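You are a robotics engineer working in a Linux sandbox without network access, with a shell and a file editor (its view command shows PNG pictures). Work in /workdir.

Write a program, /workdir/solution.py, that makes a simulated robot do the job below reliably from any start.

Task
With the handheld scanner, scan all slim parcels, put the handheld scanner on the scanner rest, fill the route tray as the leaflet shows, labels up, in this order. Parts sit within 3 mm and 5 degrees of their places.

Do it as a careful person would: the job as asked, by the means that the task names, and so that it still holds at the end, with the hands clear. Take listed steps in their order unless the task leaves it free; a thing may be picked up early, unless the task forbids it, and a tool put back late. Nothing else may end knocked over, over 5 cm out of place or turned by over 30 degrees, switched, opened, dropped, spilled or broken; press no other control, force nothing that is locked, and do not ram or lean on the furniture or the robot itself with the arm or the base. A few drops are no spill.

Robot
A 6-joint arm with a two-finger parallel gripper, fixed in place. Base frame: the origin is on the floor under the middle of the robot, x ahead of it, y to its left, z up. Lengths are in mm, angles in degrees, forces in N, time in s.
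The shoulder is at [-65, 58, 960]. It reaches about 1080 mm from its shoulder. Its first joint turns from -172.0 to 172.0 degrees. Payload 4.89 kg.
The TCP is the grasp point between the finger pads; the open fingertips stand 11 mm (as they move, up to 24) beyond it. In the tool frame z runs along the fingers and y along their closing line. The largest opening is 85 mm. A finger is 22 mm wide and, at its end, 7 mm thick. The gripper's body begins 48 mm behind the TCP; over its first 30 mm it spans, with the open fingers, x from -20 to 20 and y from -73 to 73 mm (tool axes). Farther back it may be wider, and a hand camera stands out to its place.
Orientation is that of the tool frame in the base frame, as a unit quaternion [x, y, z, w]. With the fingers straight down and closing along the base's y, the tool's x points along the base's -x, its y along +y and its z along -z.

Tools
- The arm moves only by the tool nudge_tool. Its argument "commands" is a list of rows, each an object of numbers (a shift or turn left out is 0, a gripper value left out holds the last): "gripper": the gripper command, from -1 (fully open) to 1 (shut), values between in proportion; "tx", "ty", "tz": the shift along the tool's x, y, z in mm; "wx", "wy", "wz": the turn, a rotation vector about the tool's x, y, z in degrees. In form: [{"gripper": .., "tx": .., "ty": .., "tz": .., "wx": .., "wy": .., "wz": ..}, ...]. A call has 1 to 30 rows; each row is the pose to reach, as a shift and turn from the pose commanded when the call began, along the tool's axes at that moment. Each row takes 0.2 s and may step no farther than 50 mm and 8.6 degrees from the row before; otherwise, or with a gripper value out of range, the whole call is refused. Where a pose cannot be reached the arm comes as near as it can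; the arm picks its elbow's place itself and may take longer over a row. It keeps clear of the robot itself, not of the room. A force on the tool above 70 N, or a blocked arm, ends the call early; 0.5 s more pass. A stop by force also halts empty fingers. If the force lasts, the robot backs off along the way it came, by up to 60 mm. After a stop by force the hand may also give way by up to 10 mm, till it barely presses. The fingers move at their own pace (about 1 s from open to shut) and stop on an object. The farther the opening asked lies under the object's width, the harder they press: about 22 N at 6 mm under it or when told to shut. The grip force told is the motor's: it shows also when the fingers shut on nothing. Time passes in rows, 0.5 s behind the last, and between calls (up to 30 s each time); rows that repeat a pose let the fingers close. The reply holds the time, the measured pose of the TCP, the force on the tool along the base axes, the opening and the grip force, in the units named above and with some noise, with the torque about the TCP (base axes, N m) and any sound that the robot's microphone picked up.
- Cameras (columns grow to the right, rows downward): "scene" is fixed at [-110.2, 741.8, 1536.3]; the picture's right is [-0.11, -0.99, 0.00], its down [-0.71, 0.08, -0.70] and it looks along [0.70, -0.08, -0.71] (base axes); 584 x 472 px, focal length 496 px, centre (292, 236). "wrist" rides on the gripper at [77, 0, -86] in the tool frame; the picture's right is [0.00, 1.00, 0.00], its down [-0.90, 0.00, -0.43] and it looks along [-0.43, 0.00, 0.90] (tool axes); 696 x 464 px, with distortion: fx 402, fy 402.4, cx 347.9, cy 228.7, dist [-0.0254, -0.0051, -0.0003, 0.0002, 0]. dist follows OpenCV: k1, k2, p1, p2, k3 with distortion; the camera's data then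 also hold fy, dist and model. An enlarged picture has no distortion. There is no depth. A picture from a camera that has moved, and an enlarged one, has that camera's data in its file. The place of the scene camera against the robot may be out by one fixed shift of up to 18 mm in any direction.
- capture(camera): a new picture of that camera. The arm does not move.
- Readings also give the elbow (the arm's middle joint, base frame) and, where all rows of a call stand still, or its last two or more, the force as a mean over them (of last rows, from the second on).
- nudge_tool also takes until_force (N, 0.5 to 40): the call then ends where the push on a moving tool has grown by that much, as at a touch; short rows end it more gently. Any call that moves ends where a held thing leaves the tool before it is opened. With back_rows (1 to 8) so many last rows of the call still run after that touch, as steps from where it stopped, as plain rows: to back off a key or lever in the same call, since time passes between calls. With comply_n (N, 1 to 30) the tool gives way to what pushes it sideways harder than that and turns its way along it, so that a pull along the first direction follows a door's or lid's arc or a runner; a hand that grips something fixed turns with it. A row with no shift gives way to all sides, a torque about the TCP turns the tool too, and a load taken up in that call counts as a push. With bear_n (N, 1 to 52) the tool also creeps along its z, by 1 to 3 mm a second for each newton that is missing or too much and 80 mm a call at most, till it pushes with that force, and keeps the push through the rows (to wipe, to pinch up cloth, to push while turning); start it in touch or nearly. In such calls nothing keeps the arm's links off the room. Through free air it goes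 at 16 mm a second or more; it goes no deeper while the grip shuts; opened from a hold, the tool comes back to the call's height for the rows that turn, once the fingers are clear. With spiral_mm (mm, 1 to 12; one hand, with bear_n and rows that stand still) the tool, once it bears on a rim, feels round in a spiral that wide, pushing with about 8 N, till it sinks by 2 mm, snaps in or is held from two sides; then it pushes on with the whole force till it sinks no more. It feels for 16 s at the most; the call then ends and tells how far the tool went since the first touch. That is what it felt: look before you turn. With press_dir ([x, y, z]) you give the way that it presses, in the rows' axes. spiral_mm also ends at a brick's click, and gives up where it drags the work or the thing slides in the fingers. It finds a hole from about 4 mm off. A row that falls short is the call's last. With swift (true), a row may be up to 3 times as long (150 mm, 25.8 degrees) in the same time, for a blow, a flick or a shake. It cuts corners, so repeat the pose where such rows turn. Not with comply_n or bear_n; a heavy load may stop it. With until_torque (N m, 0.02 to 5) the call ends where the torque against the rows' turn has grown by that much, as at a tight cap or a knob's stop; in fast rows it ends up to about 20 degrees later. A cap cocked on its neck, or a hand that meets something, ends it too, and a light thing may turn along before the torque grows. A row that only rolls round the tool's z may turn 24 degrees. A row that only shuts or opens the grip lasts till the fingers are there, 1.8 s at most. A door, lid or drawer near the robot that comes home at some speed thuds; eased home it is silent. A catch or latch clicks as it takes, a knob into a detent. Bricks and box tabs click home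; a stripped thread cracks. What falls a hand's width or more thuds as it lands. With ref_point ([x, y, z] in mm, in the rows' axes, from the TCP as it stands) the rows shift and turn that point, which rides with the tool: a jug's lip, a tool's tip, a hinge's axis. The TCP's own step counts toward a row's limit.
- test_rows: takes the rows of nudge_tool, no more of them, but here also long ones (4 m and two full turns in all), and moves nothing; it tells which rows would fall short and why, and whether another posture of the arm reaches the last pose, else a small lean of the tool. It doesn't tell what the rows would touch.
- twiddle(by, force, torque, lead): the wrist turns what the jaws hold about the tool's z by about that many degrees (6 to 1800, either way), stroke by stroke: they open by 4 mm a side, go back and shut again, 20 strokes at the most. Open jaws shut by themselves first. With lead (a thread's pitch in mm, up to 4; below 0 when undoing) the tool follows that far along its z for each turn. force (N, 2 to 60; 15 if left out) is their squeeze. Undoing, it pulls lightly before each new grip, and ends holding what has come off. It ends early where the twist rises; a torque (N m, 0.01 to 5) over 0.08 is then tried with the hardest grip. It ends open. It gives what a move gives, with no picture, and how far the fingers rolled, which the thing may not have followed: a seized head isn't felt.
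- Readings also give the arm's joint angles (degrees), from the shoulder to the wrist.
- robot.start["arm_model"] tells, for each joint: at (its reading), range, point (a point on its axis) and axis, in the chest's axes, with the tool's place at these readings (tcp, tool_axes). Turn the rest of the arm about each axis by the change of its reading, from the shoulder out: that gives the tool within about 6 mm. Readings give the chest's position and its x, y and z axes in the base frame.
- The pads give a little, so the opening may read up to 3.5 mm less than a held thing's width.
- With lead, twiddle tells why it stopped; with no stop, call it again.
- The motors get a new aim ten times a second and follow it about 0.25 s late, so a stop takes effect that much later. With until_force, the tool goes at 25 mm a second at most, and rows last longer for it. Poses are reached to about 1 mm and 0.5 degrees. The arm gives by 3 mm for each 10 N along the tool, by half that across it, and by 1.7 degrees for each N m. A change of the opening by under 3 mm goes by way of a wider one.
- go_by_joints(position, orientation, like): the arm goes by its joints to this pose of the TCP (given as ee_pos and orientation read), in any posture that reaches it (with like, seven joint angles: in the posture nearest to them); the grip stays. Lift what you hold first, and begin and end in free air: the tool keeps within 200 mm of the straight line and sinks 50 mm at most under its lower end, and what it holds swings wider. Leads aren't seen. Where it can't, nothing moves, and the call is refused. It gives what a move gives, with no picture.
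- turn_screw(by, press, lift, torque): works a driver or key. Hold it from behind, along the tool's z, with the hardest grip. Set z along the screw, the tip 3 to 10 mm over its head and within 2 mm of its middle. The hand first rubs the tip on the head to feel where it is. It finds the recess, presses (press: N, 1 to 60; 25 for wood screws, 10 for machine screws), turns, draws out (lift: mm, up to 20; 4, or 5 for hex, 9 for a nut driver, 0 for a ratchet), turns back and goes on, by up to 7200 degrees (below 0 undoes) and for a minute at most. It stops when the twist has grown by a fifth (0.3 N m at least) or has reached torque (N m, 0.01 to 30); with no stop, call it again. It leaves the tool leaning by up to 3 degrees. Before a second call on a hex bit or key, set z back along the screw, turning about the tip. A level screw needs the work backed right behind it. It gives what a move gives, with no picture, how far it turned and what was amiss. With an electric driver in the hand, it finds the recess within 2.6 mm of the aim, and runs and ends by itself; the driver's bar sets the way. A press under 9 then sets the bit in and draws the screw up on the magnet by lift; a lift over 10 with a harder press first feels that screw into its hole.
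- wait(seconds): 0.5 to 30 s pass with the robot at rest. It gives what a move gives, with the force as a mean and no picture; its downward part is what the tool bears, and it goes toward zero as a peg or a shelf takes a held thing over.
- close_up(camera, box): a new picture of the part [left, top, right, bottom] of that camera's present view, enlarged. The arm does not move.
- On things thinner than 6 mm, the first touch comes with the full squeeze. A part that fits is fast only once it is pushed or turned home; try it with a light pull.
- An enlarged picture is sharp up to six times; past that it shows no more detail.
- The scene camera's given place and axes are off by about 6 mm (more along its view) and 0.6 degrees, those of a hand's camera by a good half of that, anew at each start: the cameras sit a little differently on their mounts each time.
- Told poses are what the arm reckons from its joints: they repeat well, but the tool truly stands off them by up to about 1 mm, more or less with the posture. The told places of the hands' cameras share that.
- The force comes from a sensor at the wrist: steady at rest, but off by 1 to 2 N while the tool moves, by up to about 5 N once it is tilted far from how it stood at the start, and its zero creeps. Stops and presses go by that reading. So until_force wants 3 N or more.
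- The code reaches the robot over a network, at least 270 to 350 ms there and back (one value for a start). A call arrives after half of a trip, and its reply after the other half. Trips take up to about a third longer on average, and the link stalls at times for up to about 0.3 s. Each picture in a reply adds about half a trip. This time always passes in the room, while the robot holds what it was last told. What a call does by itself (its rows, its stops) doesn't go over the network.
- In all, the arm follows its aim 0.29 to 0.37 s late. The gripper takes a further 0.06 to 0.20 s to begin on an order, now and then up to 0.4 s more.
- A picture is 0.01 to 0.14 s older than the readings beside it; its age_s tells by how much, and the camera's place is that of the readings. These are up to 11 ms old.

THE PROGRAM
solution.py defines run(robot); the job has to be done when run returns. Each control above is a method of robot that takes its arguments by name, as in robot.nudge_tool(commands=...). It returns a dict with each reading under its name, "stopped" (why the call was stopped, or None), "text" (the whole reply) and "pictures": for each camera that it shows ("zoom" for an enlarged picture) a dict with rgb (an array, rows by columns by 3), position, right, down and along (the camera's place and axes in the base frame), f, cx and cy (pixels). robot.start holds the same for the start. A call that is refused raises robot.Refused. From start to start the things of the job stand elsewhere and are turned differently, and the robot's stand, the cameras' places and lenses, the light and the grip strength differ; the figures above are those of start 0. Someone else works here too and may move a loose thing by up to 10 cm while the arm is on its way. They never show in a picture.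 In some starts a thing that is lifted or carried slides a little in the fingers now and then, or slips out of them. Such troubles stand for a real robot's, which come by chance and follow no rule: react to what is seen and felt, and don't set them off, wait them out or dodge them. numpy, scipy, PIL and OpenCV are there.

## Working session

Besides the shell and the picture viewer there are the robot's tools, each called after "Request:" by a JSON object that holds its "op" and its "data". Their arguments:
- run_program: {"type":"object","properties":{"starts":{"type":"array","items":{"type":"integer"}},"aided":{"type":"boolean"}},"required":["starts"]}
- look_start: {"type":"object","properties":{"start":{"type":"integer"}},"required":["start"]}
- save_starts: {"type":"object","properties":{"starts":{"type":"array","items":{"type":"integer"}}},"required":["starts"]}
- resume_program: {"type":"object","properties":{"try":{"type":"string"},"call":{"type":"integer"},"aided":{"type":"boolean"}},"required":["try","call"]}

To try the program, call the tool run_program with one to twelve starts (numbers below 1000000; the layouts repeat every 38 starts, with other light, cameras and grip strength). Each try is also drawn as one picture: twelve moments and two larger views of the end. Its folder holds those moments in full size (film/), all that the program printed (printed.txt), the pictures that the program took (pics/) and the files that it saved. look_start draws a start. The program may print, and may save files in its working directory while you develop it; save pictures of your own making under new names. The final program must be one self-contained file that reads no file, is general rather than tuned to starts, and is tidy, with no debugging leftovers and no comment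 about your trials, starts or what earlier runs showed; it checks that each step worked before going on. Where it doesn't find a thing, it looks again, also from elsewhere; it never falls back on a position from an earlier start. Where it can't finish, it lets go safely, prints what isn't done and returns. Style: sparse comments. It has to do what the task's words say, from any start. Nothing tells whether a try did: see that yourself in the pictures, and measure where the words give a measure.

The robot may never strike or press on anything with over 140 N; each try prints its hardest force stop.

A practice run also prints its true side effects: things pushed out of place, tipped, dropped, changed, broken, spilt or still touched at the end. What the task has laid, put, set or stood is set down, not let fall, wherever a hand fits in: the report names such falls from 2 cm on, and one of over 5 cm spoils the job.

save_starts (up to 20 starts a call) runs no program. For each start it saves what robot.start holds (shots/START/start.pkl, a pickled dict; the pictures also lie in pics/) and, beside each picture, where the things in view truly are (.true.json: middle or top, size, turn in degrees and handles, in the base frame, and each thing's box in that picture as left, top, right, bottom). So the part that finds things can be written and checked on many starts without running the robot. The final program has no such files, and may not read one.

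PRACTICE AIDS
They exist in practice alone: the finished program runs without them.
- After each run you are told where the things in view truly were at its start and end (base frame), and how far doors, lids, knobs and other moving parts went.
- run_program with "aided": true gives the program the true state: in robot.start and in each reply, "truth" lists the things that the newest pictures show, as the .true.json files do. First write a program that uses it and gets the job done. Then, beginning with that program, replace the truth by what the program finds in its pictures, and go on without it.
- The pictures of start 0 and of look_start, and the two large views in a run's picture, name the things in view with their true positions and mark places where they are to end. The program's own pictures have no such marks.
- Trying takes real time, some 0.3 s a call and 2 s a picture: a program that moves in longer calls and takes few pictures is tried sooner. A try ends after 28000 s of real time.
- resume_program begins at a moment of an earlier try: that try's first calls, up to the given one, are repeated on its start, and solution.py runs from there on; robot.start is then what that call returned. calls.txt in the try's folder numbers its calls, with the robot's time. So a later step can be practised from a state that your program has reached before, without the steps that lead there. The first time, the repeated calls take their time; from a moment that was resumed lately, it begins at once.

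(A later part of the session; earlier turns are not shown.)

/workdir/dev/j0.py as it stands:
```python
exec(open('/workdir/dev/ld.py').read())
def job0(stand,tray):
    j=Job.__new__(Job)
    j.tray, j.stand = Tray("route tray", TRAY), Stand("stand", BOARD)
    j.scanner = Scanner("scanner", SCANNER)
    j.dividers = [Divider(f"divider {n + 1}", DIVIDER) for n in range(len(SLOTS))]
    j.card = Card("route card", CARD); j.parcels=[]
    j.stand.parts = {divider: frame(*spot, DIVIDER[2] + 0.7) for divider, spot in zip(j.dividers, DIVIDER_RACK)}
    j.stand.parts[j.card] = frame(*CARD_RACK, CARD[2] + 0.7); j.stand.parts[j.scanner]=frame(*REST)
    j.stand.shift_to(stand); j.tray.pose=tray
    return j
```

```bash
cd /workdir && cat src/25_things.py
```

```text
# ---------------------------------------------------------------- the things

class Thing:
    """Something that the program finds, with its last known pose."""
    free = UPRIGHT
    least = (0.45, 30)  # share (along each axis) and number of edge points that have to match
    spare, lift = 14.0, 50.0  # added opening of the fingers; height from which it is approached
    play, turns = (2.0, 2.0, 5.0), (0, 180)  # how far from its place it may sit, and which ways round
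    descent, tries = [(5.0, 5.0)], [(0, 0)]  # (height, step) stages of lowering it; shifts to try where it catches
    leans = [*map(pitch, (0, 12, -12, 30, -30)), *map(roll, (15, -15, 30, -30))]  # tried where it does not seem level

    def __init__(self, name, size):
        self.name, self.size, self.pose = name, size, None

    @property
    def opening(self):
        return min(self.size[1] + self.spare, FULL_OPENING)

    @property
    def flat(self):
        return self.size[2] < self.size[1] / 5

    @property
    def sideways(self):
        """With its top turned to the side, it cannot be measured from the hand that takes it."""
        return self.pose[2, 2] < 0.6

    def edges(self, eye):
        raise NotImplementedError

    def confirm(self, view, pose):
        """The pose if the picture shows this very thing there, or None."""
        return pose

    def shift_to(self, pose):
        self.pose = pose

    def track(self, view, starts=None, free=None, reaches=(6.0, 3.0, 1.5)):
        """Takes the pose from the best fit to a picture; tells whether the thing was seen."""
        starts, free = [self.pose] if starts is None else starts, free or self.free
        fits = [fit([view], start, self.edges, free, reaches) for start in starts]
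        if self.adopt(view, [result for result in fits if result.share > 0.7]):
            return True
        poor = [result.pose for result in fits if 0.1 < result.share <= 0.7 and free == UPRIGHT]
        askew = [fit([view], pose @ lean, self.edges, FREE, WIDE) for pose, lean in product(poor, self.leans)]
        return self.adopt(view, fits + [result._replace(score=result.score - 20) for result in askew if result.share > 0.75])

    def adopt(self, view, fits):
        for pose, share, count, _ in sorted(fits, key=lambda result: -result.score):
            pose = self.confirm(view, pose) if share > self.least[0] and count >= self.least[1] else None
            if pose is not None:
                self.shift_to(pose)
                return True
        return False

    def find(self, view, arounds, free=None):
        starts = [pose for around in arounds for _, pose in self.candidates(view, around, 220)]
        return self.track(view, starts + [self.pose] * (self.pose is not None), free, WIDE)

    def levels(self):
        """The heights at which its frame may lie: on the desk or a floor, on the tray's rim, on the parcels."""
        return [DESK + support + self.size[2] for support in (4, 36, 60)]

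    def track_in_hand(self, view, pose):
        slid = [raised(pose, -down) @ pitch(angle) for down, angle in product((0, 5, 10), (0, -6, 6, -12, 12))]
        return self.track(view, slid, GRIPPED)

    def hover(self, grip):
        return self.pose @ frame(z=self.lift) @ grip

    def ways_in(self, place):
        """The poses in which it may be let go on a place, the best first."""
        return [place @ frame(yaw=turn) for turn in self.turns]

    def sits_at(self, place, leeway=1.0):
        misses = (untwist(between(place @ frame(yaw=turn), self.pose)) for turn in self.turns)
        return any(np.linalg.norm(miss[:3] / self.play) <= leeway and np.linalg.norm(miss[3:]) <= 2.5 for miss in misses)

    def hull(self, margin=2.0):
        x, y = np.divide(self.size[:2], 2) + margin
        return corners((-x, x), (-y, y), (margin / 2, -self.size[2]))


class Holder(Thing):
    """Tray or stand; what it holds goes along with it, hides some edges and adds its own."""
    free = FLAT
    least = (0.35, 50)
    fixtures = []

    def __init__(self, name, size):
        super().__init__(name, size)
        self.parts = {}

    def shift_to(self, pose):
        self.pose = pose
        for part, place in self.parts.items():
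            part.pose = pose @ place

    def solids(self, without=None):
        return self.fixtures + [(place, part.size) for part, place in self.parts.items() if part is not without]

    def with_parts(self, edges, eye):
        groups = [(None, edges)]
        for part, place in self.parts.items():
            own = part.edges(apply(np.linalg.inv(place), eye))
            turn = place[:3, :3].T
            groups.append((part, Edges(apply(place, own.points), own.normals @ turn, own.tangents @ turn, *own[3:])))
        kept = []
        for part, group in groups:
            rays = eye - group.points
            rays /= np.linalg.norm(rays, axis=1, keepdims=True)
            path = group.points[:, None] + rays[:, None] * np.arange(4, 90, 5)[:, None]
            clear = np.ones(len(rays), bool)
            for place, size in self.solids(part):
                clear &= box_distance(path, place, size).min(1) > 1.5
            kept.append(Edges(*(field[clear] for field in group)))
        return join(kept)


class Tray(Holder):
    fixtures = ([(frame(x, 0, TRAY_DEPTH), (4, 232, TRAY_DEPTH)) for x in (-144, 0, 144)]
                + [(frame(0, y, TRAY_DEPTH), (292, 4, TRAY_DEPTH)) for y in (-114, 114)]
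                + [(frame(x + end, y, TRAY_DEPTH), (10, 12, TRAY_DEPTH)) for x, y in SLOTS for end in (-65, 65)])
    pattern = ([(0, 0, 330, 280, GREEN), (0, 0, 296, 236, BLUE), (*POCKET, 78, 12, BLUE)]
               + [(*kind.cell, 70, 30, (130, 135, 145)) for kind in PARCELS.values()])

    def levels(self):
        return [TRAY_FLOOR]

    def confirm(self, view, pose):
        return frame(*pose[:2, 3], TRAY_FLOOR, yaw_of(pose))

    @staticmethod
    def labels():
        return join([outline(*kind.cell, 70.3, 30.4, PAPER, BLUE) for kind in PARCELS.values()])

    def edges(self, eye):
        return join([self.with_parts(self.labels(), eye),
                     outline(0, 0, *TRAY[:2], BLUE, GREEN, TRAY_DEPTH - 0.5, -6, eye, 5)])

    @staticmethod
    def facing(view, pose):
        """The pose, turned so that the pocket lies at its back."""
        def pocket_seen(turn):
            rgb, seen = view.flat(pose @ frame(yaw=turn) @ frame(*POCKET, TRAY_DEPTH), 35, 3, 1.0)
            return np.mean((blueness(rgb)[..., 0] > 0.25) * seen + 0.5 * ~seen)

        return pose @ frame(yaw=max((0, 180), key=pocket_seen))

    def candidates(self, view, around, radius, turns=range(-45, 46, 5)):
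        """Matches it at the height at which its contents make the plainest pattern."""
        loads = [(x + place[0, 3], place[1, 3], *rest) for part, place in self.parts.items() if isinstance(part, Parcel)
                 for x, _, *rest in part.pattern]
        height = 9 + 1.7 * len(loads)
        matches = search(view, raised(around, height), radius, turns, self.pattern + loads, 6)
        return [(score, raised(pose, -height)) for score, pose in matches]


class Stand(Holder):
    fixtures = ([(frame(90, -17, 52), (76, 100, 52))]  # the rest, and the rack's pegs with room for closing fingers
                + [(frame(x + end, y, PEG[2]), np.add(PEG, (0, 17, 0))) for x, y in DIVIDER_RACK for end in (-51.5, 51.5)])
    pattern = [(0, 0, 310, 250, GREEN), (0, 0, 270, 210, WOOD), (100, -17, 90, 180, (130, 122, 85))]

    def levels(self):
        return [BOARD_TOP]

    def edges(self, eye):
        return self.with_parts(outline(0, 0, *BOARD[:2], (1, 0, 0), (0, 0.8, 0.2), 0, -8, eye), eye)

    def candidates(self, view, around, radius):
        return search(view, around, radius, range(-45, 46, 5), self.pattern, 5, woodiness)


class Scanner(Thing):
    least, turns = (0.62, 30), (0,)
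    pattern = [(0, 0, 156, 76, BLACK), (2.6, 0, 103, 60, SCREEN), (36, 0, 8, 54, (160, 190, 235)),
               (-59, 0, 11, 24, YELLOW)]

    def edges(self, eye):
        return join([outline(2.6, 0, 102.6, 59.4, SCREEN, BLACK), outline(-59, 0, 11.3, 24, YELLOW, BLACK, 1.5)])

    def candidates(self, view, around, radius):
        return search(view, around, radius, range(-180, 180, 8), self.pattern, 4, blueness)

    def confirm(self, view, pose):
        screen, seen = view.flat(pose, 44, 26, 2.0)
        alike = all(likeness(view, pose, self.pattern, feature) > 0.55 for feature in (tone, blueness))
        return pose if alike and seen.any() and np.median(blueness(screen[seen])) > 0.4 else None

    def shown_code(self, view):
        band, _ = view.flat(self.pose @ frame(-3, 14, 0, -90), 14.5, 7, 0.225)
        return read_code(band[::-1], PARCELS)


class Sheet(Thing):
    """A thin part that stands on its edge, unless it has fallen."""
    least = (0.4, 8)
    lift, leans = 45.0, []
    tries = [(0, 0), (1.2, 0), (-1.2, 0), (0, 0.9), (0, -0.9), (2.4, 0), (-2.4, 0)]

    @property
    def spare(self):
        return 28.0 if self.sideways else 11.0

    def edges(self, eye):
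        """On edge, the ends and the far side of its top; it is too thin for its width to tell its distance."""
        if self.flat:
            return self.silhouette(eye)
        return outline(0, 0, *self.size[:2], self.contrast, (0, 0, 0), eye=eye + (0, np.copysign(5, eye[1]), 0))

    def confirm(self, view, pose):
        """Checks that its top stands out from what is seen behind it."""
        side = np.sign(between(pose, view.pose)[1, 3]) or 1
        rgb, seen = view.flat(pose @ frame(y=-side * max(3, self.size[1] / 2)), self.size[0] / 2 - 3, 3, 1.0)
        contrast = side * (self.feature(rgb[-1]) - self.feature(rgb[0]))[seen[0] & seen[-1]]
        return None if contrast.size and np.median(contrast) < 0.1 else pose

    def track_in_hand(self, view, pose):
        """Seen edge-on it shows only its sideways place; the opening tells that it is held."""
        if not self.track(view, [pose], [1], (2.0, 1.5)):
            self.pose = pose
        return True

    def silhouette(self, eye):
        return silhouette(self.size, eye, self.colour, BLUE)

    def turned(self, pose, turn):
        """A pose turned about the sheet's middle."""
        return pose @ frame(z=-self.size[2] / 2) @ turn @ frame(z=self.size[2] / 2)

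    def find_in_two(self, views, around):
        """Finds it however it lies, by its outline in two pictures."""
        fits = [fit(views, start, self.silhouette, FREE, WIDE) for start in [self.pose, *self.guesses(views, around)]]
        best = max(fits, key=lambda result: result.score if result.share > 0.4 else -np.inf)
        if best.share <= 0.4 or best.score < max(40, 0.5 * best.count):
            return False
        self.orient(views, best.pose)
        return True


class Divider(Sheet):
    colour, contrast, feature = PAPER, (0.3, 0.3, 0.9), staticmethod(whiteness)
    lift, play = 60.0, (3.5, 3.0, 3.0)
    descent = [(TRAY_DEPTH + 4, 4.0), (TRAY_DEPTH - 10, 1.0)]
    rests = [(21, 21, 0), (23, 57, 0), (57, 23, 0), (8, 8, 90), (8, 42, 90), (42, 8, 90), (38, 38, 90)]  # heights of its ends, lean

    def guesses(self, views, around):
        """The ways in which it may rest wherever the first picture shows a white strip."""
        eye, (length, _, height) = views[0].pose[:3, 3], self.size
        pattern = [(0, 0, length + 20, 27, BLUE), (0, 0, length, 12, PAPER)]
        strips = [pose for score, pose in search(views[0], around, 160, range(-90, 90, 4), pattern, 2.5, whiteness) if score > 0.45]
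        for strip, (*heights, lean) in product(strips, self.rests):
            rays = apply(strip, [(-length / 2, 0, 0), (length / 2, 0, 0)]) - eye
            ends = eye + rays * ((DESK + np.array(heights) - eye[2]) / rays[:, 2])[:, None]
            x, y, z = ends[1] - ends[0]
            yaw, slope = np.degrees([np.arctan2(y, x), np.arctan2(z, np.hypot(x, y))])
            yield frame(*ends.mean(0), yaw) @ pitch(-slope) @ roll(lean + 90 * self.flat) @ frame(z=height / 2)

    def orient(self, views, pose):
        """Its frame goes to whichever face is up."""
        self.pose = pose
        if abs(pose[2, 1]) > abs(pose[2, 2]):
            self.reframe()
        if self.pose[2, 2] < 0:
            self.pose = self.turned(self.pose, pitch(180))

    def reframe(self):
        length, width, height = self.size
        self.pose = self.pose @ frame(z=-height / 2) @ roll(90) @ frame(z=width / 2)
        self.size = (length, height, width)
        self.free = FREE if self.flat else UPRIGHT

    def tip_up(self, pivot, angle):
        """Lying flat on a pivot, it takes the pose that it will have once its front edge is raised."""
        lying = between(pivot, self.pose)
        self.pose = pivot @ roll(-angle) @ frame(*lying[:2, 3], self.size[2], (yaw_of(lying) + 90) % 180 - 90)
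        self.reframe()


class Card(Sheet):
    colour, contrast, feature = ORANGE, (0.75, -0.6, -0.2), staticmethod(orangeness)
    play, turns = (3.5, 6.5, 4.0), (0,)
    descent = [(POCKET_DEPTH + 4, 4.0), (POCKET_DEPTH - 8, 1.0)]
    pattern = [(0, 0, 66, 70, ORANGE), (0, 19.5, 57, 16, (190, 140, 120)), (0, -16, 42, 25, (140, 140, 145))]

    def ways_in(self, place):
        """Where the pocket is too far for an upright hand, the card goes in leaning and then slides home."""
        above_mouth = self.size[2] - POCKET_DEPTH + 4
        return [place @ frame(z=-above_mouth) @ roll(lean) @ frame(z=above_mouth) for lean in range(9)]

    def guesses(self, views, around):
        """The poses that best cover the largest orange patch of each picture."""
        patches = []
        for view in views:
            orange = cv2.morphologyEx(np.uint8(orangeness(view.rgb)[..., 0] > 0.32) & view.clear, cv2.MORPH_CLOSE, np.ones((9, 9)))
            contours, _ = cv2.findContours(orange, cv2.RETR_EXTERNAL, cv2.CHAIN_APPROX_SIMPLE)
            if not contours:
                return []
            patches.append(np.float32(cv2.convexHull(max(contours, key=cv2.contourArea))))
        middle = least_squares(lambda point: np.concatenate([view.project(point) - cv2.minAreaRect(patch)[0]
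                                                             for view, patch in zip(views, patches)]), around[:3, 3]).x

        def misfit(pose):
            shapes = [cv2.convexHull(np.float32(view.project(apply(pose, self.hull(0))))) for view in views]
            return sum(cv2.contourArea(shape) - 2 * cv2.intersectConvexConvex(shape, patch)[0] for shape, patch in zip(shapes, patches))

        poses = [frame(*middle, yaw) @ roll(lean) @ pitch(turn) @ frame(z=self.size[2] / 2)
                 for yaw, lean, turn in product(range(0, 180, 10), range(-90, 90, 15), range(0, 90, 15))]
        return [self.turned(pose, pitch(turn)) for pose in sorted(poses, key=misfit)[:20] for turn in (0, 90)]

    def orient(self, views, pose):
        """Goes by its print, and keeps it facing as it did."""
        pose = pose if pose[:3, 1] @ self.pose[:3, 1] > 0 else pose @ frame(yaw=180)
        face = frame(z=-self.size[2] / 2) @ roll(90)
        self.pose = max((self.turned(pose, pitch(turn)) for turn in (0, 90, 180, 270)),
                        key=lambda way: likeness(views[-1], way @ face, self.pattern, tone))


class Parcel(Thing):
    lift = 72.0
    print_marks = [(0, 11, 38, 9, (110, 112, 120)), (-14, -2.5, 17, 9, (95, 97, 105)), (21, -16, 18, 8, (115, 117, 125))]

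    def __init__(self, code):
        self.code, self.kind = code, PARCELS[code]
        super().__init__(f"parcel {code}", self.kind.size)
        body, tape, reach = self.kind.body, self.kind.tape, self.size[0] / 2 - 3
        lines = []
        for side in (-1, 1):
            lines.append(line((side * 33, -11, 0), (side * 33, 11, 0), (side, 0, 0), PAPER, tape, 1.5, True))
            for end in (-1, 1):
                lines += [line((end * 36, side * 13, 0), (end * reach, side * 13, 0), (0, side, 0), tape, body, 2, True),
                          line((end * 33, side * 15, 0), (end * 33, side * 22, 0), (end, 0, 0), PAPER, body, 1.5)]
        self.lines = join(lines)
        length, width, _ = self.size
        self.pattern = [(0, 0, length - 2, width - 1, body), (0, 0, length, 26, tape),
                        (0, 0, 66, 49, PAPER), (0, 0, 56, 40, (150, 154, 165))]

    def edges(self, eye):
        """On a white box the label's sides hardly show, so the box's own outline stands in for them."""
        if min(self.kind.body) > 120:
            return join([self.lines, outline(0, 0, self.size[0] - 0.7, self.size[1] - 0.7, PAPER, BLACK, eye=eye)])
        return join([self.lines] + [line((-30, side * 24.5, 0), (30, side * 24.5, 0), (0, side, 0), PAPER, self.kind.body)
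                                    for side in (-1, 1)])

    def candidates(self, view, around, radius):
        return search(view, around, radius, range(-88, 89, 8), self.pattern, 4)

    def confirm(self, view, pose):
        """Checks the colours and turns the frame so that the label's print stands upright."""
        rgb, seen = view.flat(pose, 56, 23, 1.0)
        x, y = np.meshgrid(np.abs(np.arange(-56, 57)), np.abs(np.arange(-23, 24)))
        areas = [seen & area for area in (x < 31, (x > 37) & (y > 15), (x > 37) & (y < 11))]
        if min(area.sum() for area in areas) < 40:
            return None
        paper = np.percentile(rgb[areas[0]], 85, axis=0)
        colours = tone(np.array([np.median(rgb[areas[1]], 0), np.percentile(rgb[areas[2]], 25, 0)]) * PAPER / paper)

        def misfit(code):
            difference = colours - tone(np.array([PARCELS[code].body, PARCELS[code].tape]))
            return difference[0].var() + 0.05 * difference[0].mean() ** 2 + min(0.3 * difference[1].var(), 0.015)

        if min(PARCELS, key=misfit) != self.code or misfit(self.code) > 0.03:
            return None
        marks = paint([(0, 0, 112, 46, PAPER)] + self.print_marks, 1.0)[..., 1]
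        green = rgb[..., 1][areas[0]]
        upright = (marks - marks[::-1, ::-1])[areas[0]] @ (green - green.mean()) >= 0
        return pose if upright else pose @ frame(yaw=180)
```

```bash
cd /workdir && cat src/30_arm.py
```

```text
# ---------------------------------------------------------------- the arm

DOWN = pitch(180)
ARM_ROOT = np.array([60.0, 0.0, 960.0])


def posture(tool):
    """The arm's stretch and the angles of its first and last joint for a pose of the tool."""
    wrist = tool[:3, 3] - 242 * tool[:3, 2] - ARM_ROOT
    first = np.arctan2(wrist[1], wrist[0]) - np.arcsin(min(1.0, 134 / np.hypot(*wrist[:2])))
    ahead = np.array([np.cos(first), np.sin(first), 0])
    link = np.cross(tool[:3, 2], (-ahead[1], ahead[0], 0))
    link /= np.linalg.norm(link)
    end = wrist - 100 * link
    last = np.arctan2(tool[:3, 1] @ link, -tool[:3, 0] @ link)
    return np.hypot(end @ ahead, end[2]), np.degrees(first), np.degrees(last)


def reachable(tool):
    stretch, _, last = posture(tool)
    return stretch <= 813 and abs(last) <= 171


def drawn_in(tool):
    """The pose, brought towards the robot until it lies well within reach."""
    outward = tool[:2, 3] - ARM_ROOT[:2]
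    for _ in range(100):
        if posture(tool)[0] <= 800:
            break
        tool = frame(*(-5 * outward / np.linalg.norm(outward))) @ tool
    return tool


def swing(start, goal):
    """Waypoints between two poses that turn the last joint within its range."""
    yaws = []
    for pose in (start, goal):
        _, first, last = posture(pose)
        yaws.append(yaw_of(pose) + 360 * round((first - last - yaw_of(pose)) / 360))
    leans = [frame(yaw=-yaw) @ frame(*-pose[:3, 3]) @ pose for yaw, pose in zip(yaws, (start, goal))]
    count = 2 + int(abs(yaws[1] - yaws[0]) / 30)
    return [drawn_in(frame(*(start[:3, 3] + (goal[:3, 3] - start[:3, 3]) * share), yaws[0] + (yaws[1] - yaws[0]) * share)
                     @ blend(*leans, share)) for share in np.linspace(0, 1, count + 1)]


def hand_points(opening):
    """Points on the outside of fingers, gripper body and camera, in the tool frame."""
    half, tip = opening / 2, fingertip(opening)
    profile = np.array([(11, half + 7, tip), (11, half + 8, tip - 12), (8, half + 14, tip - 20), (8, half + 23, tip - 37),
                        (14, half + 33, tip - 49), (20, max(64, half + 33), -66)])
    flank = np.concatenate([np.linspace(a, b, 5) for a, b in zip(profile, profile[1:])])
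    return np.concatenate([flank * (x, y, 1) for x in np.linspace(-1, 1, 5) for y in (-1, 1)]
                          + [corners((-60, -40), (-30, -15, 0, 15, 30), (-60,)),
                             corners((62, 95), (-25, 0, 25), (-75,)), corners((-20, 20), (-15, 0, 15), (-48,))])


class Arm:
    def __init__(self, robot):
        self.robot = robot
        self.mount = np.eye(4)
        self.take(robot.start)
        self.aim = self.pose
        self.tool_from_camera = between(View(robot.start["pictures"]["wrist"]).told, self.pose)

    def take(self, reply):
        self.pose = np.eye(4)
        self.pose[:3, :3] = Rotation.from_quat(reply["orientation"]).as_matrix()
        self.pose[:3, 3] = reply["ee_pos"]
        self.opening, self.stopped = reply["width"], reply["stopped"]

    def follow(self, goals, step, **options):
        """Goes through the poses; tells whether it came to the last without a stop."""
        poses, start = [], self.aim
        for goal in goals:
            turn = np.linalg.norm(untwist(between(start, goal))[3:])
            count = int(np.ceil(max(np.linalg.norm(goal[:3, 3] - start[:3, 3]) / step, turn / 7, 1e-3)))
            poses += [blend(start, goal, (k + 1) / count) for k in range(count)]
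            start = goal
        for first in range(0, len(poses), 20):
            part = poses[first:first + 20]
            rows = [dict(zip(("tx", "ty", "tz", "wx", "wy", "wz"), untwist(between(self.aim, pose)).tolist()))
                    for pose in part + [part[-1]]]
            self.take(self.robot.nudge_tool(commands=rows, **options))
            if self.stopped or not near(self.pose, part[-1], 15, 3):
                self.aim = self.pose
                return False
            self.aim = blend(part[-1], self.pose, 0.35)  # works off the servos' offset without chasing their scatter
        return True

    def move(self, *goals, step=30.0):
        if not self.follow(goals, step):
            raise Trouble(f"the arm stopped short ({self.stopped or 'out of reach'})")

    def settle(self, goal):
        for _ in range(3):
            if not near(self.pose, goal, 0.5, 0.25):
                self.move(goal, step=10)

    def feel(self, goal, step, force=4.0):
        """Goes towards a pose until it touches; tells how far it stayed from it."""
        self.follow([goal], step, until_force=force)
        return np.linalg.norm(self.pose[:3, 3] - goal[:3, 3])

    def grip(self, opening):
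        command = float(np.clip(1 - 2 * opening / FULL_OPENING, -1, 1))
        self.take(self.robot.nudge_tool(commands=[{"gripper": command}]))
        if self.stopped:
            self.aim = self.pose

    def view(self):
        view = View(self.robot.capture(camera="wrist")["pictures"]["wrist"], self.mount)
        self.pose = view.told @ self.tool_from_camera
        view.hide_hand(self.pose, self.opening)
        return view
```

```bash
cd /workdir && cat src/40_job.py
```

```text
# ---------------------------------------------------------------- the job

Task = namedtuple("Task", "thing grips place")
CRUISE = DESK + 92
ATTEMPTS = 8
PARKING = frame(-118, 0, 0, 180) @ pitch(15.8) @ frame(-78, 0, SCANNER[2])  # nose on the floor, tail on the middle wall


class Place(namedtuple("Place", "holder local")):
    """A pose that goes along with a holder or, without one, is fixed."""

    @property
    def pose(self):
        return self.holder.pose @ self.local if self.holder else self.local


def make_grip(thing, depth, offset=0.0, tilt=0.0, side=0.0, askew=0.0):
    """The tool in a thing's frame: fingertips `depth` below the top and `offset` from the middle,
    the hand tilted along the length or askew across it."""
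    tip = frame(offset, 0, 11 * np.sin(np.radians(tilt)) - depth)
    return tip @ roll(askew) @ frame(yaw=side) @ DOWN @ pitch(tilt) @ frame(z=-fingertip(thing.size[1]))


def grips_for(thing, depths, offsets, tilts, askews=(0,)):
    """All these grips from both sides, the plainest first, but for those in which a finger would miss."""
    options = sorted(product(depths, offsets, tilts, (0, 180), askews), key=lambda o: (
        (depths[0] - o[0]) / 3 + abs(o[1]) / 10 + abs(o[2] - tilts[0]) / 12 + abs(o[4]) / 2.5))
    return [make_grip(thing, *o) for o in options if not o[4] or o[0] - thing.size[1] / 2 * np.tan(np.radians(abs(o[4]))) > 5]


class Job:
    def __init__(self, robot):
        self.robot, self.arm = robot, Arm(robot)
        self.tray, self.stand = Tray("route tray", TRAY), Stand("stand", BOARD)
        self.scanner = Scanner("scanner", SCANNER)
        self.dividers = [Divider(f"divider {n + 1}", DIVIDER) for n in range(len(SLOTS))]
        self.card = Card("route card", CARD)
        self.parcels = [Parcel(code) for code in PARCELS]
        self.stand.parts = {divider: frame(*spot, DIVIDER[2] + 0.7) for divider, spot in zip(self.dividers, DIVIDER_RACK)}
        self.stand.parts[self.card] = frame(*CARD_RACK, CARD[2] + 0.7)
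        self.load = self.held = self.origin = self.way = None
        self.scanned, self.vain = set(), []

    # -------- getting about

    def travel(self, goal, opening=None):
        """Goes high enough and by way of the tray's middle line, away from what stands at the back.
        The fingers take their opening up there, clear of everything."""
        arm, above, ends = self.arm, [], []
        if near(arm.pose, goal, 30, 10) and (opening is None or abs(opening - arm.opening) < 3):
            return arm.move(goal)
        hanging = hand_points(min(arm.opening, opening or FULL_OPENING))
        if self.load:
            hanging = np.vstack([hanging, apply(self.held, self.load.hull())])
        for pose in (arm.pose, goal):
            behind = max(0.0, between(self.tray.pose, pose)[1, 3])
            rise = max(0.0, CRUISE - apply(pose, hanging)[:, 2].min())
            above.append(raised(pose, rise))
            ends.append(frame(*(-behind * self.tray.pose[:2, 1])) @ above[-1])
        path = [drawn_in(above[0]), *swing(*ends), drawn_in(above[1])]
        if behind > 135:
            arm.move(*path[:-1])
            if arm.feel(path[-1], 5.0, 6.0) > 3:
                arm.move(path[-2], step=10)
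                raise Trouble("the way is blocked")
            path = path[-1:]
        arm.move(*path, *[goal] * int(rise < 4))
        if opening is not None:
            arm.grip(opening)
        if rise >= 4 and arm.feel(goal, 5.0, 8.0) > 3:
            self.check_stop()
            arm.move(path[-1], step=10)
            raise Trouble("the way down is blocked")

    def tool_for(self, pose):
        return pose @ np.linalg.inv(self.held)

    def view_over(self, spot, height=340.0):
        """A wide view of the desk round a point given in the tray's frame."""
        goal = self.tray.pose @ frame(spot[0], spot[1] - height / 4, height, 90) @ DOWN
        self.travel(drawn_in(goal))
        view = self.arm.view()
        if self.load:
            view.hide(apply(self.arm.pose @ self.held, self.load.hull()))
        return view

    # -------- finding

    def others(self, thing):
        return [other for other in (self.scanner, self.card, *self.dividers, *self.parcels) if other is not thing]

    def holder_of(self, thing):
        return next((holder for holder in (self.tray, self.stand) if thing in holder.parts), None)

    def file(self, thing):
        """Notes in which holder a thing lies, if in any."""
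        for holder in (self.tray, self.stand):
            holder.parts.pop(thing, None)
            if holder.pose is not None and np.all(np.abs(between(holder.pose, thing.pose)[:2, 3]) < (140, 128)):
                holder.parts[thing] = between(holder.pose, thing.pose)

    def spot_in(self, view, thing, spot):
        """Looks for a thing in a picture, round a point given in the tray's frame."""
        if isinstance(thing, Sheet):
            views = [view, self.view_over((spot[0], spot[1] - 70), 230)]
            for each, other in product(views, self.others(thing)):
                if isinstance(other, (type(thing), Parcel, Scanner)):
                    each.hide(apply(other.pose, other.hull()))
            found = thing.find_in_two(views, self.tray.pose @ frame(*spot, TRAY_DEPTH))
        else:
            found = thing.find(view, [self.tray.pose @ frame(*spot, level - TRAY_FLOOR) for level in thing.levels()])
        if found and not isinstance(thing, Holder):
            self.file(thing)
        return found

    def locate(self, thing, hint=None):
        """Looks for a thing where it was last seen or is to be expected, then all over the desk."""
        holder = self.holder_of(thing)
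        if holder:
            self.locate(holder)
            del holder.parts[thing]
        x, y = between(self.tray.pose, thing.pose)[:2, 3] if hint is None else hint
        spots = sorted(product(range(-450, 451, 150), (-80, 35)), key=lambda spot: np.hypot(spot[0] - x, spot[1] - y))
        for spot in [(x, min(y, 35))] + spots:
            view = self.view_over(spot)
            if self.spot_in(view, thing, spot):
                if isinstance(thing, Parcel):
                    self.update_parcels(view, spot, thing)
                return view
        raise Trouble(f"the {thing.name} was not found")

    def update_parcels(self, view, spot, found):
        for parcel in self.parcels:
            if parcel is not found and not self.holder_of(parcel) and (parcel.pose is None or not parcel.track(view)):
                self.spot_in(view, parcel, spot)

    def find_tray(self):
        for _ in range(3):
            scene = View(self.robot.capture(camera="scene")["pictures"]["scene"])
            for _, pose in self.tray.candidates(scene, frame(550, 350, TRAY_FLOOR), 600, range(0, 180, 6))[:3]:
                outward = pose[:2, 3] - ARM_ROOT[:2]
                if not 350 < np.linalg.norm(outward) < 1000:
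                    continue
                self.tray.pose = pose if outward @ pose[:2, 1] > 0 else pose @ frame(yaw=180)
                view = self.view_over((0, 0), 390)
                if self.tray.find(view, [self.tray.pose], FREE):
                    self.tray.pose = self.tray.facing(view, self.tray.pose)
                    return
        raise Trouble("the route tray was not found")

    def calibrate_camera(self):
        """Finds the tray and, from four views of it, how the camera really sits on the hand."""
        for _ in range(3):
            self.find_tray()
            views, poses = [], []
            for turn, x, height in ((-140, -40, 190), (-50, 40, 110), (50, -40, 190), (140, 40, 110)):
                above = self.tray.pose @ frame(x, -20, height) @ DOWN
                self.travel(drawn_in(frame(*above[:3, 3], posture(above)[1] + turn) @ DOWN))
                views.append(self.arm.view())
                start = next((pose for _, pose in self.tray.candidates(views[-1], self.tray.pose, 30)), self.tray.pose)
                poses.append(fit(views[-1:], start, self.tray.edges, FREE, (10.0, 5.0, 3.0)).pose)
            mount, pose = calibrate(views, poses, self.tray.pose, self.tray.labels())
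            checks = [fit([view], pose, self.tray.edges) for view in views]
            if all(check.share > 0.6 and near(check.pose, pose, 1.5, 0.5) for check in checks):
                self.arm.mount, self.tray.pose = mount, pose
                return
        raise Trouble("the hand camera could not be calibrated")

    def survey(self):
        self.calibrate_camera()
        for parcel in self.parcels:
            if parcel.pose is None:
                self.locate(parcel, (-330, 0))
        view = self.locate(self.stand, (350, -30))
        rest = (between(self.tray.pose, self.stand.pose) @ frame(*REST))[:2, 3]
        if not self.spot_in(view, self.scanner, rest):
            self.locate(self.scanner, rest)

    # -------- taking and setting down

    def solids(self, without):
        holders = (self.tray, self.stand)
        return ([(thing.pose, thing.size) for thing in self.others(without)]
                + [(raised(holder.pose, -1), holder.size) for holder in holders] + [(frame(z=DESK - 1), (9999, 9999, 99))]
                + [(holder.pose @ place, size) for holder in holders for place, size in holder.fixtures])

    def choose(self, thing, grips, place):
        """The first grip and way in that the arm reaches with the hand clear of the other things;
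        grips that have just come to nothing, or that would lay the hand low, go last."""
        def drawbacks(grip):
            tool = thing.pose @ grip
            return sum(near(tool, other, 8, 8) for other in self.vain) + (tool[2, 2] > -0.65)

        hand, solids = hand_points(thing.opening), self.solids(thing)
        for margin, way, grip in product((2.5, 0.0, -1.9), thing.ways_in(place.local), sorted(grips, key=drawbacks)):
            tools = [thing.pose @ grip, place.holder.pose @ way @ grip]
            tools += [raised(tool, thing.lift) for tool in tools] + [thing.hover(grip)]
            if all(map(reachable, tools)):
                points = np.vstack([apply(tool, hand) for tool in tools])
                if all(box_distance(points, *solid).min() > margin for solid in solids):
                    return grip, way
        raise Trouble("no grip is within reach")

    def look_at(self, thing):
        """Measures a thing near the hand, and the holder that it lies in."""
        view, holder = self.arm.view(), self.holder_of(thing)
        if holder:
            holder.track(view)
        if not thing.track(view):
            return False
        self.file(thing)
        return True

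    def approach(self, thing, grips, place):
        """Brings the open hand over a thing, ready for a grip that suits the place."""
        for _ in range(3):
            planned = thing.pose
            grip, self.way = self.choose(thing, grips, place)
            self.vain.append(planned @ grip)
            self.travel(thing.hover(grip), thing.opening)
            if not (thing.sideways or self.look_at(thing)):
                break
            if near(planned, thing.pose, 10, 5):
                return grip
        raise Trouble("it is not where it was seen")

    def take(self, thing, grip):
        arm, seen = self.arm, thing.pose
        goal, hover = seen @ grip, thing.hover(grip)
        arm.settle(hover)
        arrived = arm.feel(goal, 5.0, 5.0) <= 2.5
        if not (arrived and (thing.sideways or thing.track(arm.view(), free=FLAT)) and near(seen, thing.pose, 2.5, 3)):
            arm.move(hover)
            raise Trouble("the fingers did not get round it")
        along, _, up = between(arm.pose @ np.linalg.inv(grip), seen)[:3, 3]
        arm.grip(0)
        if arm.opening > thing.size[1] + 3:
            arm.grip(thing.opening)
            arm.move(hover)
            raise Trouble("the fingers caught something else")
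        self.vain.clear()
        source = self.holder_of(thing)
        self.origin = Place(source, source.parts.pop(thing)) if source else Place(None, seen)
        self.load, self.held = thing, np.linalg.inv(grip) @ frame(along, 0, up)
        arm.move(raised(arm.aim, 6), raised(goal, thing.lift), step=12)
        self.check_hold()

    def scoop_up(self, divider, place):
        """A divider that lies flat is laid on the rack's first pegs, where a finger gets under it and tips it up."""
        x, y = DIVIDER_RACK[0]
        pegs = Place(self.stand, frame(x, y - 2, PEG[2] + DIVIDER[1]))
        by_its_width = grips_for(divider, (9, 4, 2.5), (0, -20, 20, -40, 40, -55, 55), (0, 20))
        self.take(divider, self.approach(divider, by_its_width, pegs))
        self.deliver(pegs)
        if np.linalg.norm(between(pegs.pose, divider.pose)[:3, 3]) > 4:
            raise Trouble("it does not lie on the pegs")
        divider.tip_up(self.stand.pose @ frame(x, y + PEG[1] / 2, PEG[2]), 30)
        self.file(divider)
        self.take(divider, self.approach(divider, grips_for(divider, (12,), (0,), (0, 10, 20)), place))

    def holds(self):
        return self.arm.opening > max(1.2, self.load.size[1] - 6)

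    def check_hold(self):
        """Measures how the load sits in the fingers; returns the view of what lies round it."""
        arm, thing = self.arm, self.load
        view = arm.view()
        if not self.holds() or not thing.track_in_hand(view, arm.pose @ self.held):
            raise Trouble("it has slipped")
        self.held = between(arm.pose, thing.pose)
        view.hide(apply(thing.pose, thing.hull()))
        return view

    def carry_over(self, place):
        """Brings the load over a place, checking on both."""
        def hover():
            return raised(self.tool_for(place.pose), self.load.lift)

        for _ in range(4):
            self.travel(hover())
            if not place.holder.track(self.check_hold()):
                self.locate(place.holder)
            elif near(self.arm.pose, hover(), 15, 5):
                return
        raise Trouble(f"the {place.holder.name} is not where it was seen")

    def lower(self, target):
        """Brings the load down to just over a pose without a touch; returns the pose that let it in."""
        arm, thing = self.arm, self.load
        hover = raised(self.tool_for(target), thing.lift)
        arm.settle(hover)
        for shift in thing.tries:
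            aim = target @ frame(*shift)
            if all(arm.feel(self.tool_for(aim @ frame(z=height)), step) <= 2.5 for height, step in thing.descent):
                return aim
            self.check_stop()
            arm.move(raised(arm.pose, 12), step=6)
        arm.move(hover, step=10)
        raise Trouble("it met something on the way down")

    def set_down(self, target):
        """Lowers the load until it rests, and lets go."""
        arm, thing = self.arm, self.load
        hover, below = raised(self.tool_for(target), thing.lift), self.tool_for(target @ frame(z=-30))
        if arm.feel(below, 2.0, 6.0) > 31.5:
            self.check_stop()
            arm.feel(below, 2.0, 10.0)
        arm.grip(thing.opening)
        self.load, thing.pose = None, target
        arm.move(raised(arm.aim, 20), hover, step=15)

    def check_stop(self):
        if "left the tool" in (self.arm.stopped or ""):
            raise Trouble("it has slipped out")

    def deliver(self, place):
        thing, way = self.load, Place(place.holder, self.way)
        self.carry_over(way)
        self.set_down(self.lower(way.pose))
        thing.pose = place.pose @ frame(yaw=yaw_of(between(place.local, self.way)))
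        self.file(thing)
        if not self.look_at(thing):
            raise Trouble("it is not seen in its place")

    def put_back(self):
        """Sets the load down where it was taken from, however it hangs in the fingers."""
        thing, origin = self.load, self.origin
        hover = raised(self.tool_for(origin.pose), thing.lift)
        self.travel(hover)
        self.arm.settle(hover)
        self.set_down(origin.pose)
        self.file(thing)

    def recover(self, thing):
        """After a hitch: goes on with a load that is seen in the fingers, or else looks for the thing anew."""
        arm = self.arm
        if self.load:
            arm.grip(0)
            if not self.holds():
                thing.pose, self.load = arm.pose @ self.held, None
                arm.grip(FULL_OPENING)
            elif isinstance(thing, Sheet) or not thing.track_in_hand(arm.view(), arm.pose @ self.held):
                self.put_back()
            else:
                self.held = between(arm.pose, thing.pose)
                return
        self.locate(thing)

    def persist(self, thing, attempt, failure):
        """Repeats an attempt until it tells of success."""
        hitch = False
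        for _ in range(ATTEMPTS):
            try:
                if hitch:
                    self.recover(thing)
                hitch = False
                if attempt():
                    return
            except Trouble as trouble:
                print(f"{thing.name}: {trouble}")
                hitch = True
        raise Failure(failure)

    def put(self, thing, grips, place):
        def attempt():
            if thing.flat:
                self.scoop_up(thing, place)
            if not self.load:
                grip = self.approach(thing, grips, place)
                if thing.sits_at(place.pose):
                    return True
                self.take(thing, grip)
            self.deliver(place)
            return thing.sits_at(place.pose)

        self.persist(thing, attempt, f"the {thing.name} could not be put in its place")

    def arrange(self, tasks):
        for task in tasks:
            self.put(*task)
        self.inspect(tasks)

    def inspect(self, tasks):
        """Looks from above whether the things of one holder are still in their places, and mends what is not."""
        for _ in range(2):
            view = self.locate(tasks[0].place.holder)
            amiss = [task for task in tasks if not (task.thing.track(view, free=FLAT) and task.thing.sits_at(task.place.pose, 2.0))]
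            if not amiss:
                return
            for task in amiss:
                self.locate(task.thing)
                self.put(*task)

    def stand_clear(self):
        """Sets down whatever is held and raises the hand."""
        arm = self.arm
        if self.load and self.holds():
            with suppress(Trouble):
                self.put_back()
        if self.load and self.holds():
            arm.feel(raised(arm.pose, DESK - arm.pose[2, 3]), 5.0, 6.0)
            arm.grip(self.load.opening)
        arm.follow([drawn_in(raised(arm.pose, max(0.0, CRUISE + 150 - arm.pose[2, 3])))], 20.0)

    # -------- the steps

    def scanner_task(self, holder, local):
        grips = grips_for(self.scanner, (17, 12, 8), (-14, -30, -46), (0, 15, 30), (0, -8, 8, -16, 16))
        return Task(self.scanner, grips, Place(holder, local))

    def aim_at(self, parcel):
        """Brings the beam down on a label, flat at first so that it reads no other; returns the code read."""
        label, along_row = parcel.pose[:3, 3], yaw_of(self.tray.pose) + 180
        for (slope, distance), turn in product(((52, 120), (47, 160), (43, 200), (41, 250)), (0, -30, -55, -75)):
            poses = [frame(*label, along_row + turn) @ pitch(angle) @ frame(-distance - SCANNER[0] / 2, 0, 9)
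                     for angle in np.linspace(20, slope, 4)]
            if all(reachable(self.tool_for(pose)) for pose in poses):
                self.travel(self.tool_for(poses[0]))
                self.arm.move(*map(self.tool_for, poses[1:]), step=20)
                view = self.arm.view()
                self.scanner.track(view, [self.arm.pose @ self.held], GRIPPED)
                return self.scanner.shown_code(view)
        raise Trouble("its label is out of reach")

    def scan(self, parcel):
        """The side keys give one read for each grip. The scanner is regripped in the empty tray,
        whose wall keeps the beam off the labels of other parcels."""
        scanner, _, parking = task = self.scanner_task(self.tray, PARKING)
        if self.load or not near(parking.pose, scanner.pose, 8, 5):
            self.put(*task)
        if parcel.code not in self.scanned:
            self.take(scanner, self.approach(scanner, [make_grip(scanner, 17, 18.5, 35, 180)], parking))
            self.scanned.add(self.aim_at(parcel))
            self.deliver(parking)
        if parcel.code not in self.scanned:
            self.locate(parcel)
        return parcel.code in self.scanned

    def scan_parcels(self):
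        for parcel in self.parcels:
            self.persist(self.scanner, partial(self.scan, parcel), f"the {parcel.name} could not be scanned")

    def return_scanner(self):
        self.put(*self.scanner_task(self.stand, frame(*REST)))

    def insert_dividers(self):
        self.arrange([Task(divider, grips_for(divider, (15, 9), (0, -27, 27, -37, 37), (20, 35)),
                           Place(self.tray, frame(*slot, DIVIDER[2]))) for divider, slot in zip(self.dividers, SLOTS)])

    def insert_card(self):
        pocket = Place(self.tray, frame(*POCKET, TRAY_DEPTH - POCKET_DEPTH + CARD[2]))
        by_a_corner = grips_for(self.card, (22,), (-15, 15), (45,))
        self.put(self.card, grips_for(self.card, (38, 22), (0,), (20, 35)) + by_a_corner, pocket)

    def place_parcels(self):
        tasks = []
        for parcel in self.parcels:
            depth = min(24, parcel.size[2] - TRAY_DEPTH - 4)
            grips = grips_for(parcel, (depth, depth - 4), (0, -12, 12, -24, 24), (0, 12, 24, 35), (0, -4, 4, -8, 8, -12, 12))
            tasks.append(Task(parcel, grips, Place(self.tray, frame(*parcel.kind.cell, parcel.size[2]))))
        self.arrange(tasks)

    def check_scanner(self):
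        self.inspect([self.scanner_task(self.stand, frame(*REST))])


def run(robot):
    job = Job(robot)
    steps = [("find the things", job.survey), ("scan the parcels", job.scan_parcels),
             ("put the scanner on its rest", job.return_scanner), ("insert the dividers", job.insert_dividers),
             ("insert the route card", job.insert_card), ("put the parcels in the tray", job.place_parcels),
             ("check that the scanner is still on its rest", job.check_scanner)]
    for number, (_, step) in enumerate(steps):
        try:
            step()
        except (Trouble, Failure, robot.Refused) as trouble:
            print(f"Stopped: {trouble}. Not done: " + "; ".join(name for name, _ in steps[number:]) + ".")
            break
    job.stand_clear()
```

```bash
cd /workdir && cat tmp/c.py && cat dev/feas.py && cat dev/x_drop3.py && cat dev/debug.py
```

```text
exec(open('/workdir/dev/feas.py').read())
from collections import Counter
C=Counter(); t0=time.time()
for k,T,S in layouts(40):
    j=job0(S,T); j.vain=[]
    def ch(th,g,pl,name):
        try: gr,w=j.choose(th,g,pl); C[name,[i for i,q in enumerate(g) if q is gr][0]]+=1
        except Trouble: C[name,'none']+=1
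    t=j.scanner_task(j.tray,PARKING); ch(*t,'park')
    del j.stand.parts[j.scanner]; j.scanner.pose=T@PARKING
    ch(j.scanner,[make_grip(j.scanner, 17, 18.5, 35, 180)],t.place,'key')
    ch(*j.scanner_task(j.stand,frame(*REST)),'rest')
    for d,slot in zip(j.dividers,SLOTS):
        ch(d,grips_for(d, (15, 9), (0, -27, 27, -37, 37), (20, 35)),Place(j.tray, frame(*slot, DIVIDER[2])),d.name); j.scanner.pose=S@frame(*REST); d.pose=T@frame(*slot,30)
    ch(j.card,grips_for(j.card, (38, 22), (0,), (20, 35)),Place(j.tray, frame(*POCKET, 80)),'card')
print(sorted(C.items(),key=str),time.time()-t0)
g=make_grip(j.scanner, 17, 18.5, 35, 180); print(PARKING[:3,3],(PARKING@g)[:3])
exec(open('/workdir/dev/j0.py').read())
def layouts(n,seed=0):
    lay=pickle.load(open('/workdir/tmp/lay.pkl','rb')); rng=np.random.default_rng(seed)
    out=[(k,frame(*t),frame(*s)) for k,(t,s) in sorted(lay.items())]
    for i in range(n):
        t=lay[rng.choice(list(lay))][0].copy(); t[:2]+=rng.choice([-35,0,0,35],2)
        T=frame(*t); out.append((f'r{i}',T,T@frame(rng.uniform(310,400),rng.uniform(-62,-26),2,rng.uniform(-10,10))))
    return out
# lets the scanner fall at random moments of its carries; the program's own recovery follows
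for _n in ('insert_dividers', 'insert_card', 'place_parcels'): setattr(Job, _n, lambda self: None)
_init = Job.__init__
def init(self, robot):
    _init(self, robot); arm = self.arm; move = arm.move; st = {}
    def mv(*goals, step=30.0):
        if self.load is self.scanner:
            rng = st.setdefault('rng', np.random.default_rng(int(self.tray.pose[0, 3] * 1000)))
            poses, start = [], arm.aim
            for g in goals:
                turn = np.linalg.norm(untwist(between(start, g))[3:])
                count = int(np.ceil(max(np.linalg.norm(g[:3, 3] - start[:3, 3]) / step, turn / 7, 1e-3)))
                poses += [blend(start, g, (k + 1) / count) for k in range(count)]; start = g
            if len(poses) >= 7 and step > 15 and rng.random() < 0.22 and st.get('n', 0) < 3:
                st['n'] = st.get('n', 0) + 1
                n = int(rng.integers(2, min(len(poses) - 2, 24)))
                rows = [dict(zip(("tx", "ty", "tz", "wx", "wy", "wz"), untwist(between(arm.aim, p)).tolist())) for p in poses[:n + 2]]
                rows[n]['gripper'] = -1
                arm.take(arm.robot.nudge_tool(commands=rows)); arm.aim = arm.pose
                arm.take(arm.robot.wait(seconds=1.5))
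                log(f'  DROP scanner row {n}/{len(poses)} at {between(self.tray.pose, arm.pose @ self.held)[:3, 3]} up {(arm.pose @ self.held)[2, :3]}')
                raise Trouble('DROPPED')
        return move(*goals, step=step)
    arm.move = mv
Job.__init__ = init


# ================= development only =================
import time as _time
np.set_printoptions(precision=2, suppress=True, linewidth=200)
_S = dict(clock=0, truth={}, n=-2, shots=0)
_print = print
_log = open('log.txt', 'w')
def log(*a): _print(*a, file=_log, flush=True)
def print(*a): log('!!', *a); _print(f"[{_S['n']}]", *a)
_View = View.__init__
def _vinit(self, picture, mount=np.eye(4)):
    _S['n'] += 1; _View(self, picture, mount)
View.__init__ = _vinit
_take = Arm.take
def take(self, reply):
    _S['clock'] = reply['clock']; _S['n'] += 1; _S['reply'] = reply
    if reply['stopped']: log(f"      [{_S['n']} t={reply['clock']:.0f}] STOP {reply['stopped'][:52]} F={np.array(reply['wrist_force'])} at {np.array(reply['ee_pos'])} w={reply['width']}")
    for l in reply['text'].split('\n'):
        if 'heard' in l and 'click' not in l or 'short' in l: log(f"      [{_S['n']} t={reply['clock']:.0f}] {l}")
    return _take(self, reply)
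Arm.take = take
def _xyz(T): return np.r_[T[:3, 3], yaw_of(T)]
_fit = fit
def fit(view, pose, model, free=FLAT, reaches=(6.0, 3.0, 1.5)):
    r = _fit(view, pose, model, free, reaches); _S.setdefault('fits', []).append((pose, r)); return r
_track = Thing.track
def track(self, view, starts=None, free=None, reaches=(6.0, 3.0, 1.5)):
    _S['fits'] = []
    ok = _track(self, view, starts, free, reaches)
    if not _S['fits']: return ok
    p0, r = min(_S['fits'], key=lambda f: np.linalg.norm(f[1].pose[:3, 3] - self.pose[:3, 3]) if ok else -f[1].count)
    if len(_S['fits']) > 1 and self.pose is not None and near(_S['fits'][0][0], r.pose, 25, 20): p0 = _S['fits'][0][0]
    log(f"    [{_S['n']}] track {self.name} {'ok' if ok else 'FAIL'} d={untwist(between(p0, r.pose))} share={r.share:.2f} n={r.count} at {_xyz(r.pose)}")
    return ok
Thing.track = track
_feel = Arm.feel
def feel(self, goal, step, force=4.0):
    d = _feel(self, goal, step, force)
    log(f"    [{_S['n']}] feel step {step} left {between(frame(*goal[:3,3]), self.pose)[:3,3]} F={np.array(_S['reply']['wrist_force'])} w={self.opening}")
    return d
Arm.feel = feel
_grip = Arm.grip
def grip(self, opening):
    _grip(self, opening)
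    if opening == 0: log(f"    [{_S['n']}] shut w={self.opening} f={_S['reply']['finger_force']}")
Arm.grip = grip
def _wrap(cls, name, show):
    f = getattr(cls, name)
    def g(self, *a, **k):
        r = f(self, *a, **k); log(f"  [{_S['n']} t={_S['clock']:.0f}] {name}: {show(self, a, r)}"); return r
    setattr(cls, name, g)
_wrap(Job, 'calibrate_camera', lambda s, a, r: f"{untwist(s.arm.mount)} tray {_xyz(s.tray.pose)}")
_wrap(Job, 'choose', lambda s, a, r: f"{a[0].name} grip {r[0][:3,3]} z {r[0][:3,2]} x {r[0][0,0]:.1f} place {untwist(r[1])}")
_wrap(Job, 'aim_at', lambda s, a, r: f"{a[0].code} -> {r}")
_sits = Thing.sits_at
def sits_at(self, place, leeway=1.0):
    r = _sits(self, place, leeway)
    if near(place, self.pose, 30, 999): log(f"  [{_S['n']} t={_S['clock']:.0f}] sits: {self.name} {r} {untwist(between(place, self.pose))}")
    return r
Thing.sits_at = sits_at
_two = Sheet.find_in_two
def find_in_two(self, views, around):
    _S['fits'] = []; ok = _two(self, views, around)
    b = max((r for _, r in _S['fits']), key=lambda r: r.score if r.share > .4 else -1e9)
    log(f"    [{_S['n']}] two {self.name} {ok} share={b.share:.2f} n={b.count} score={b.score} mid {apply(self.pose, [0, 0, -self.size[2] / 2])} yaw {yaw_of(self.pose):.0f} up {self.pose[2, :3]} flat {self.flat}")
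    return ok
Sheet.find_in_two = find_in_two
```

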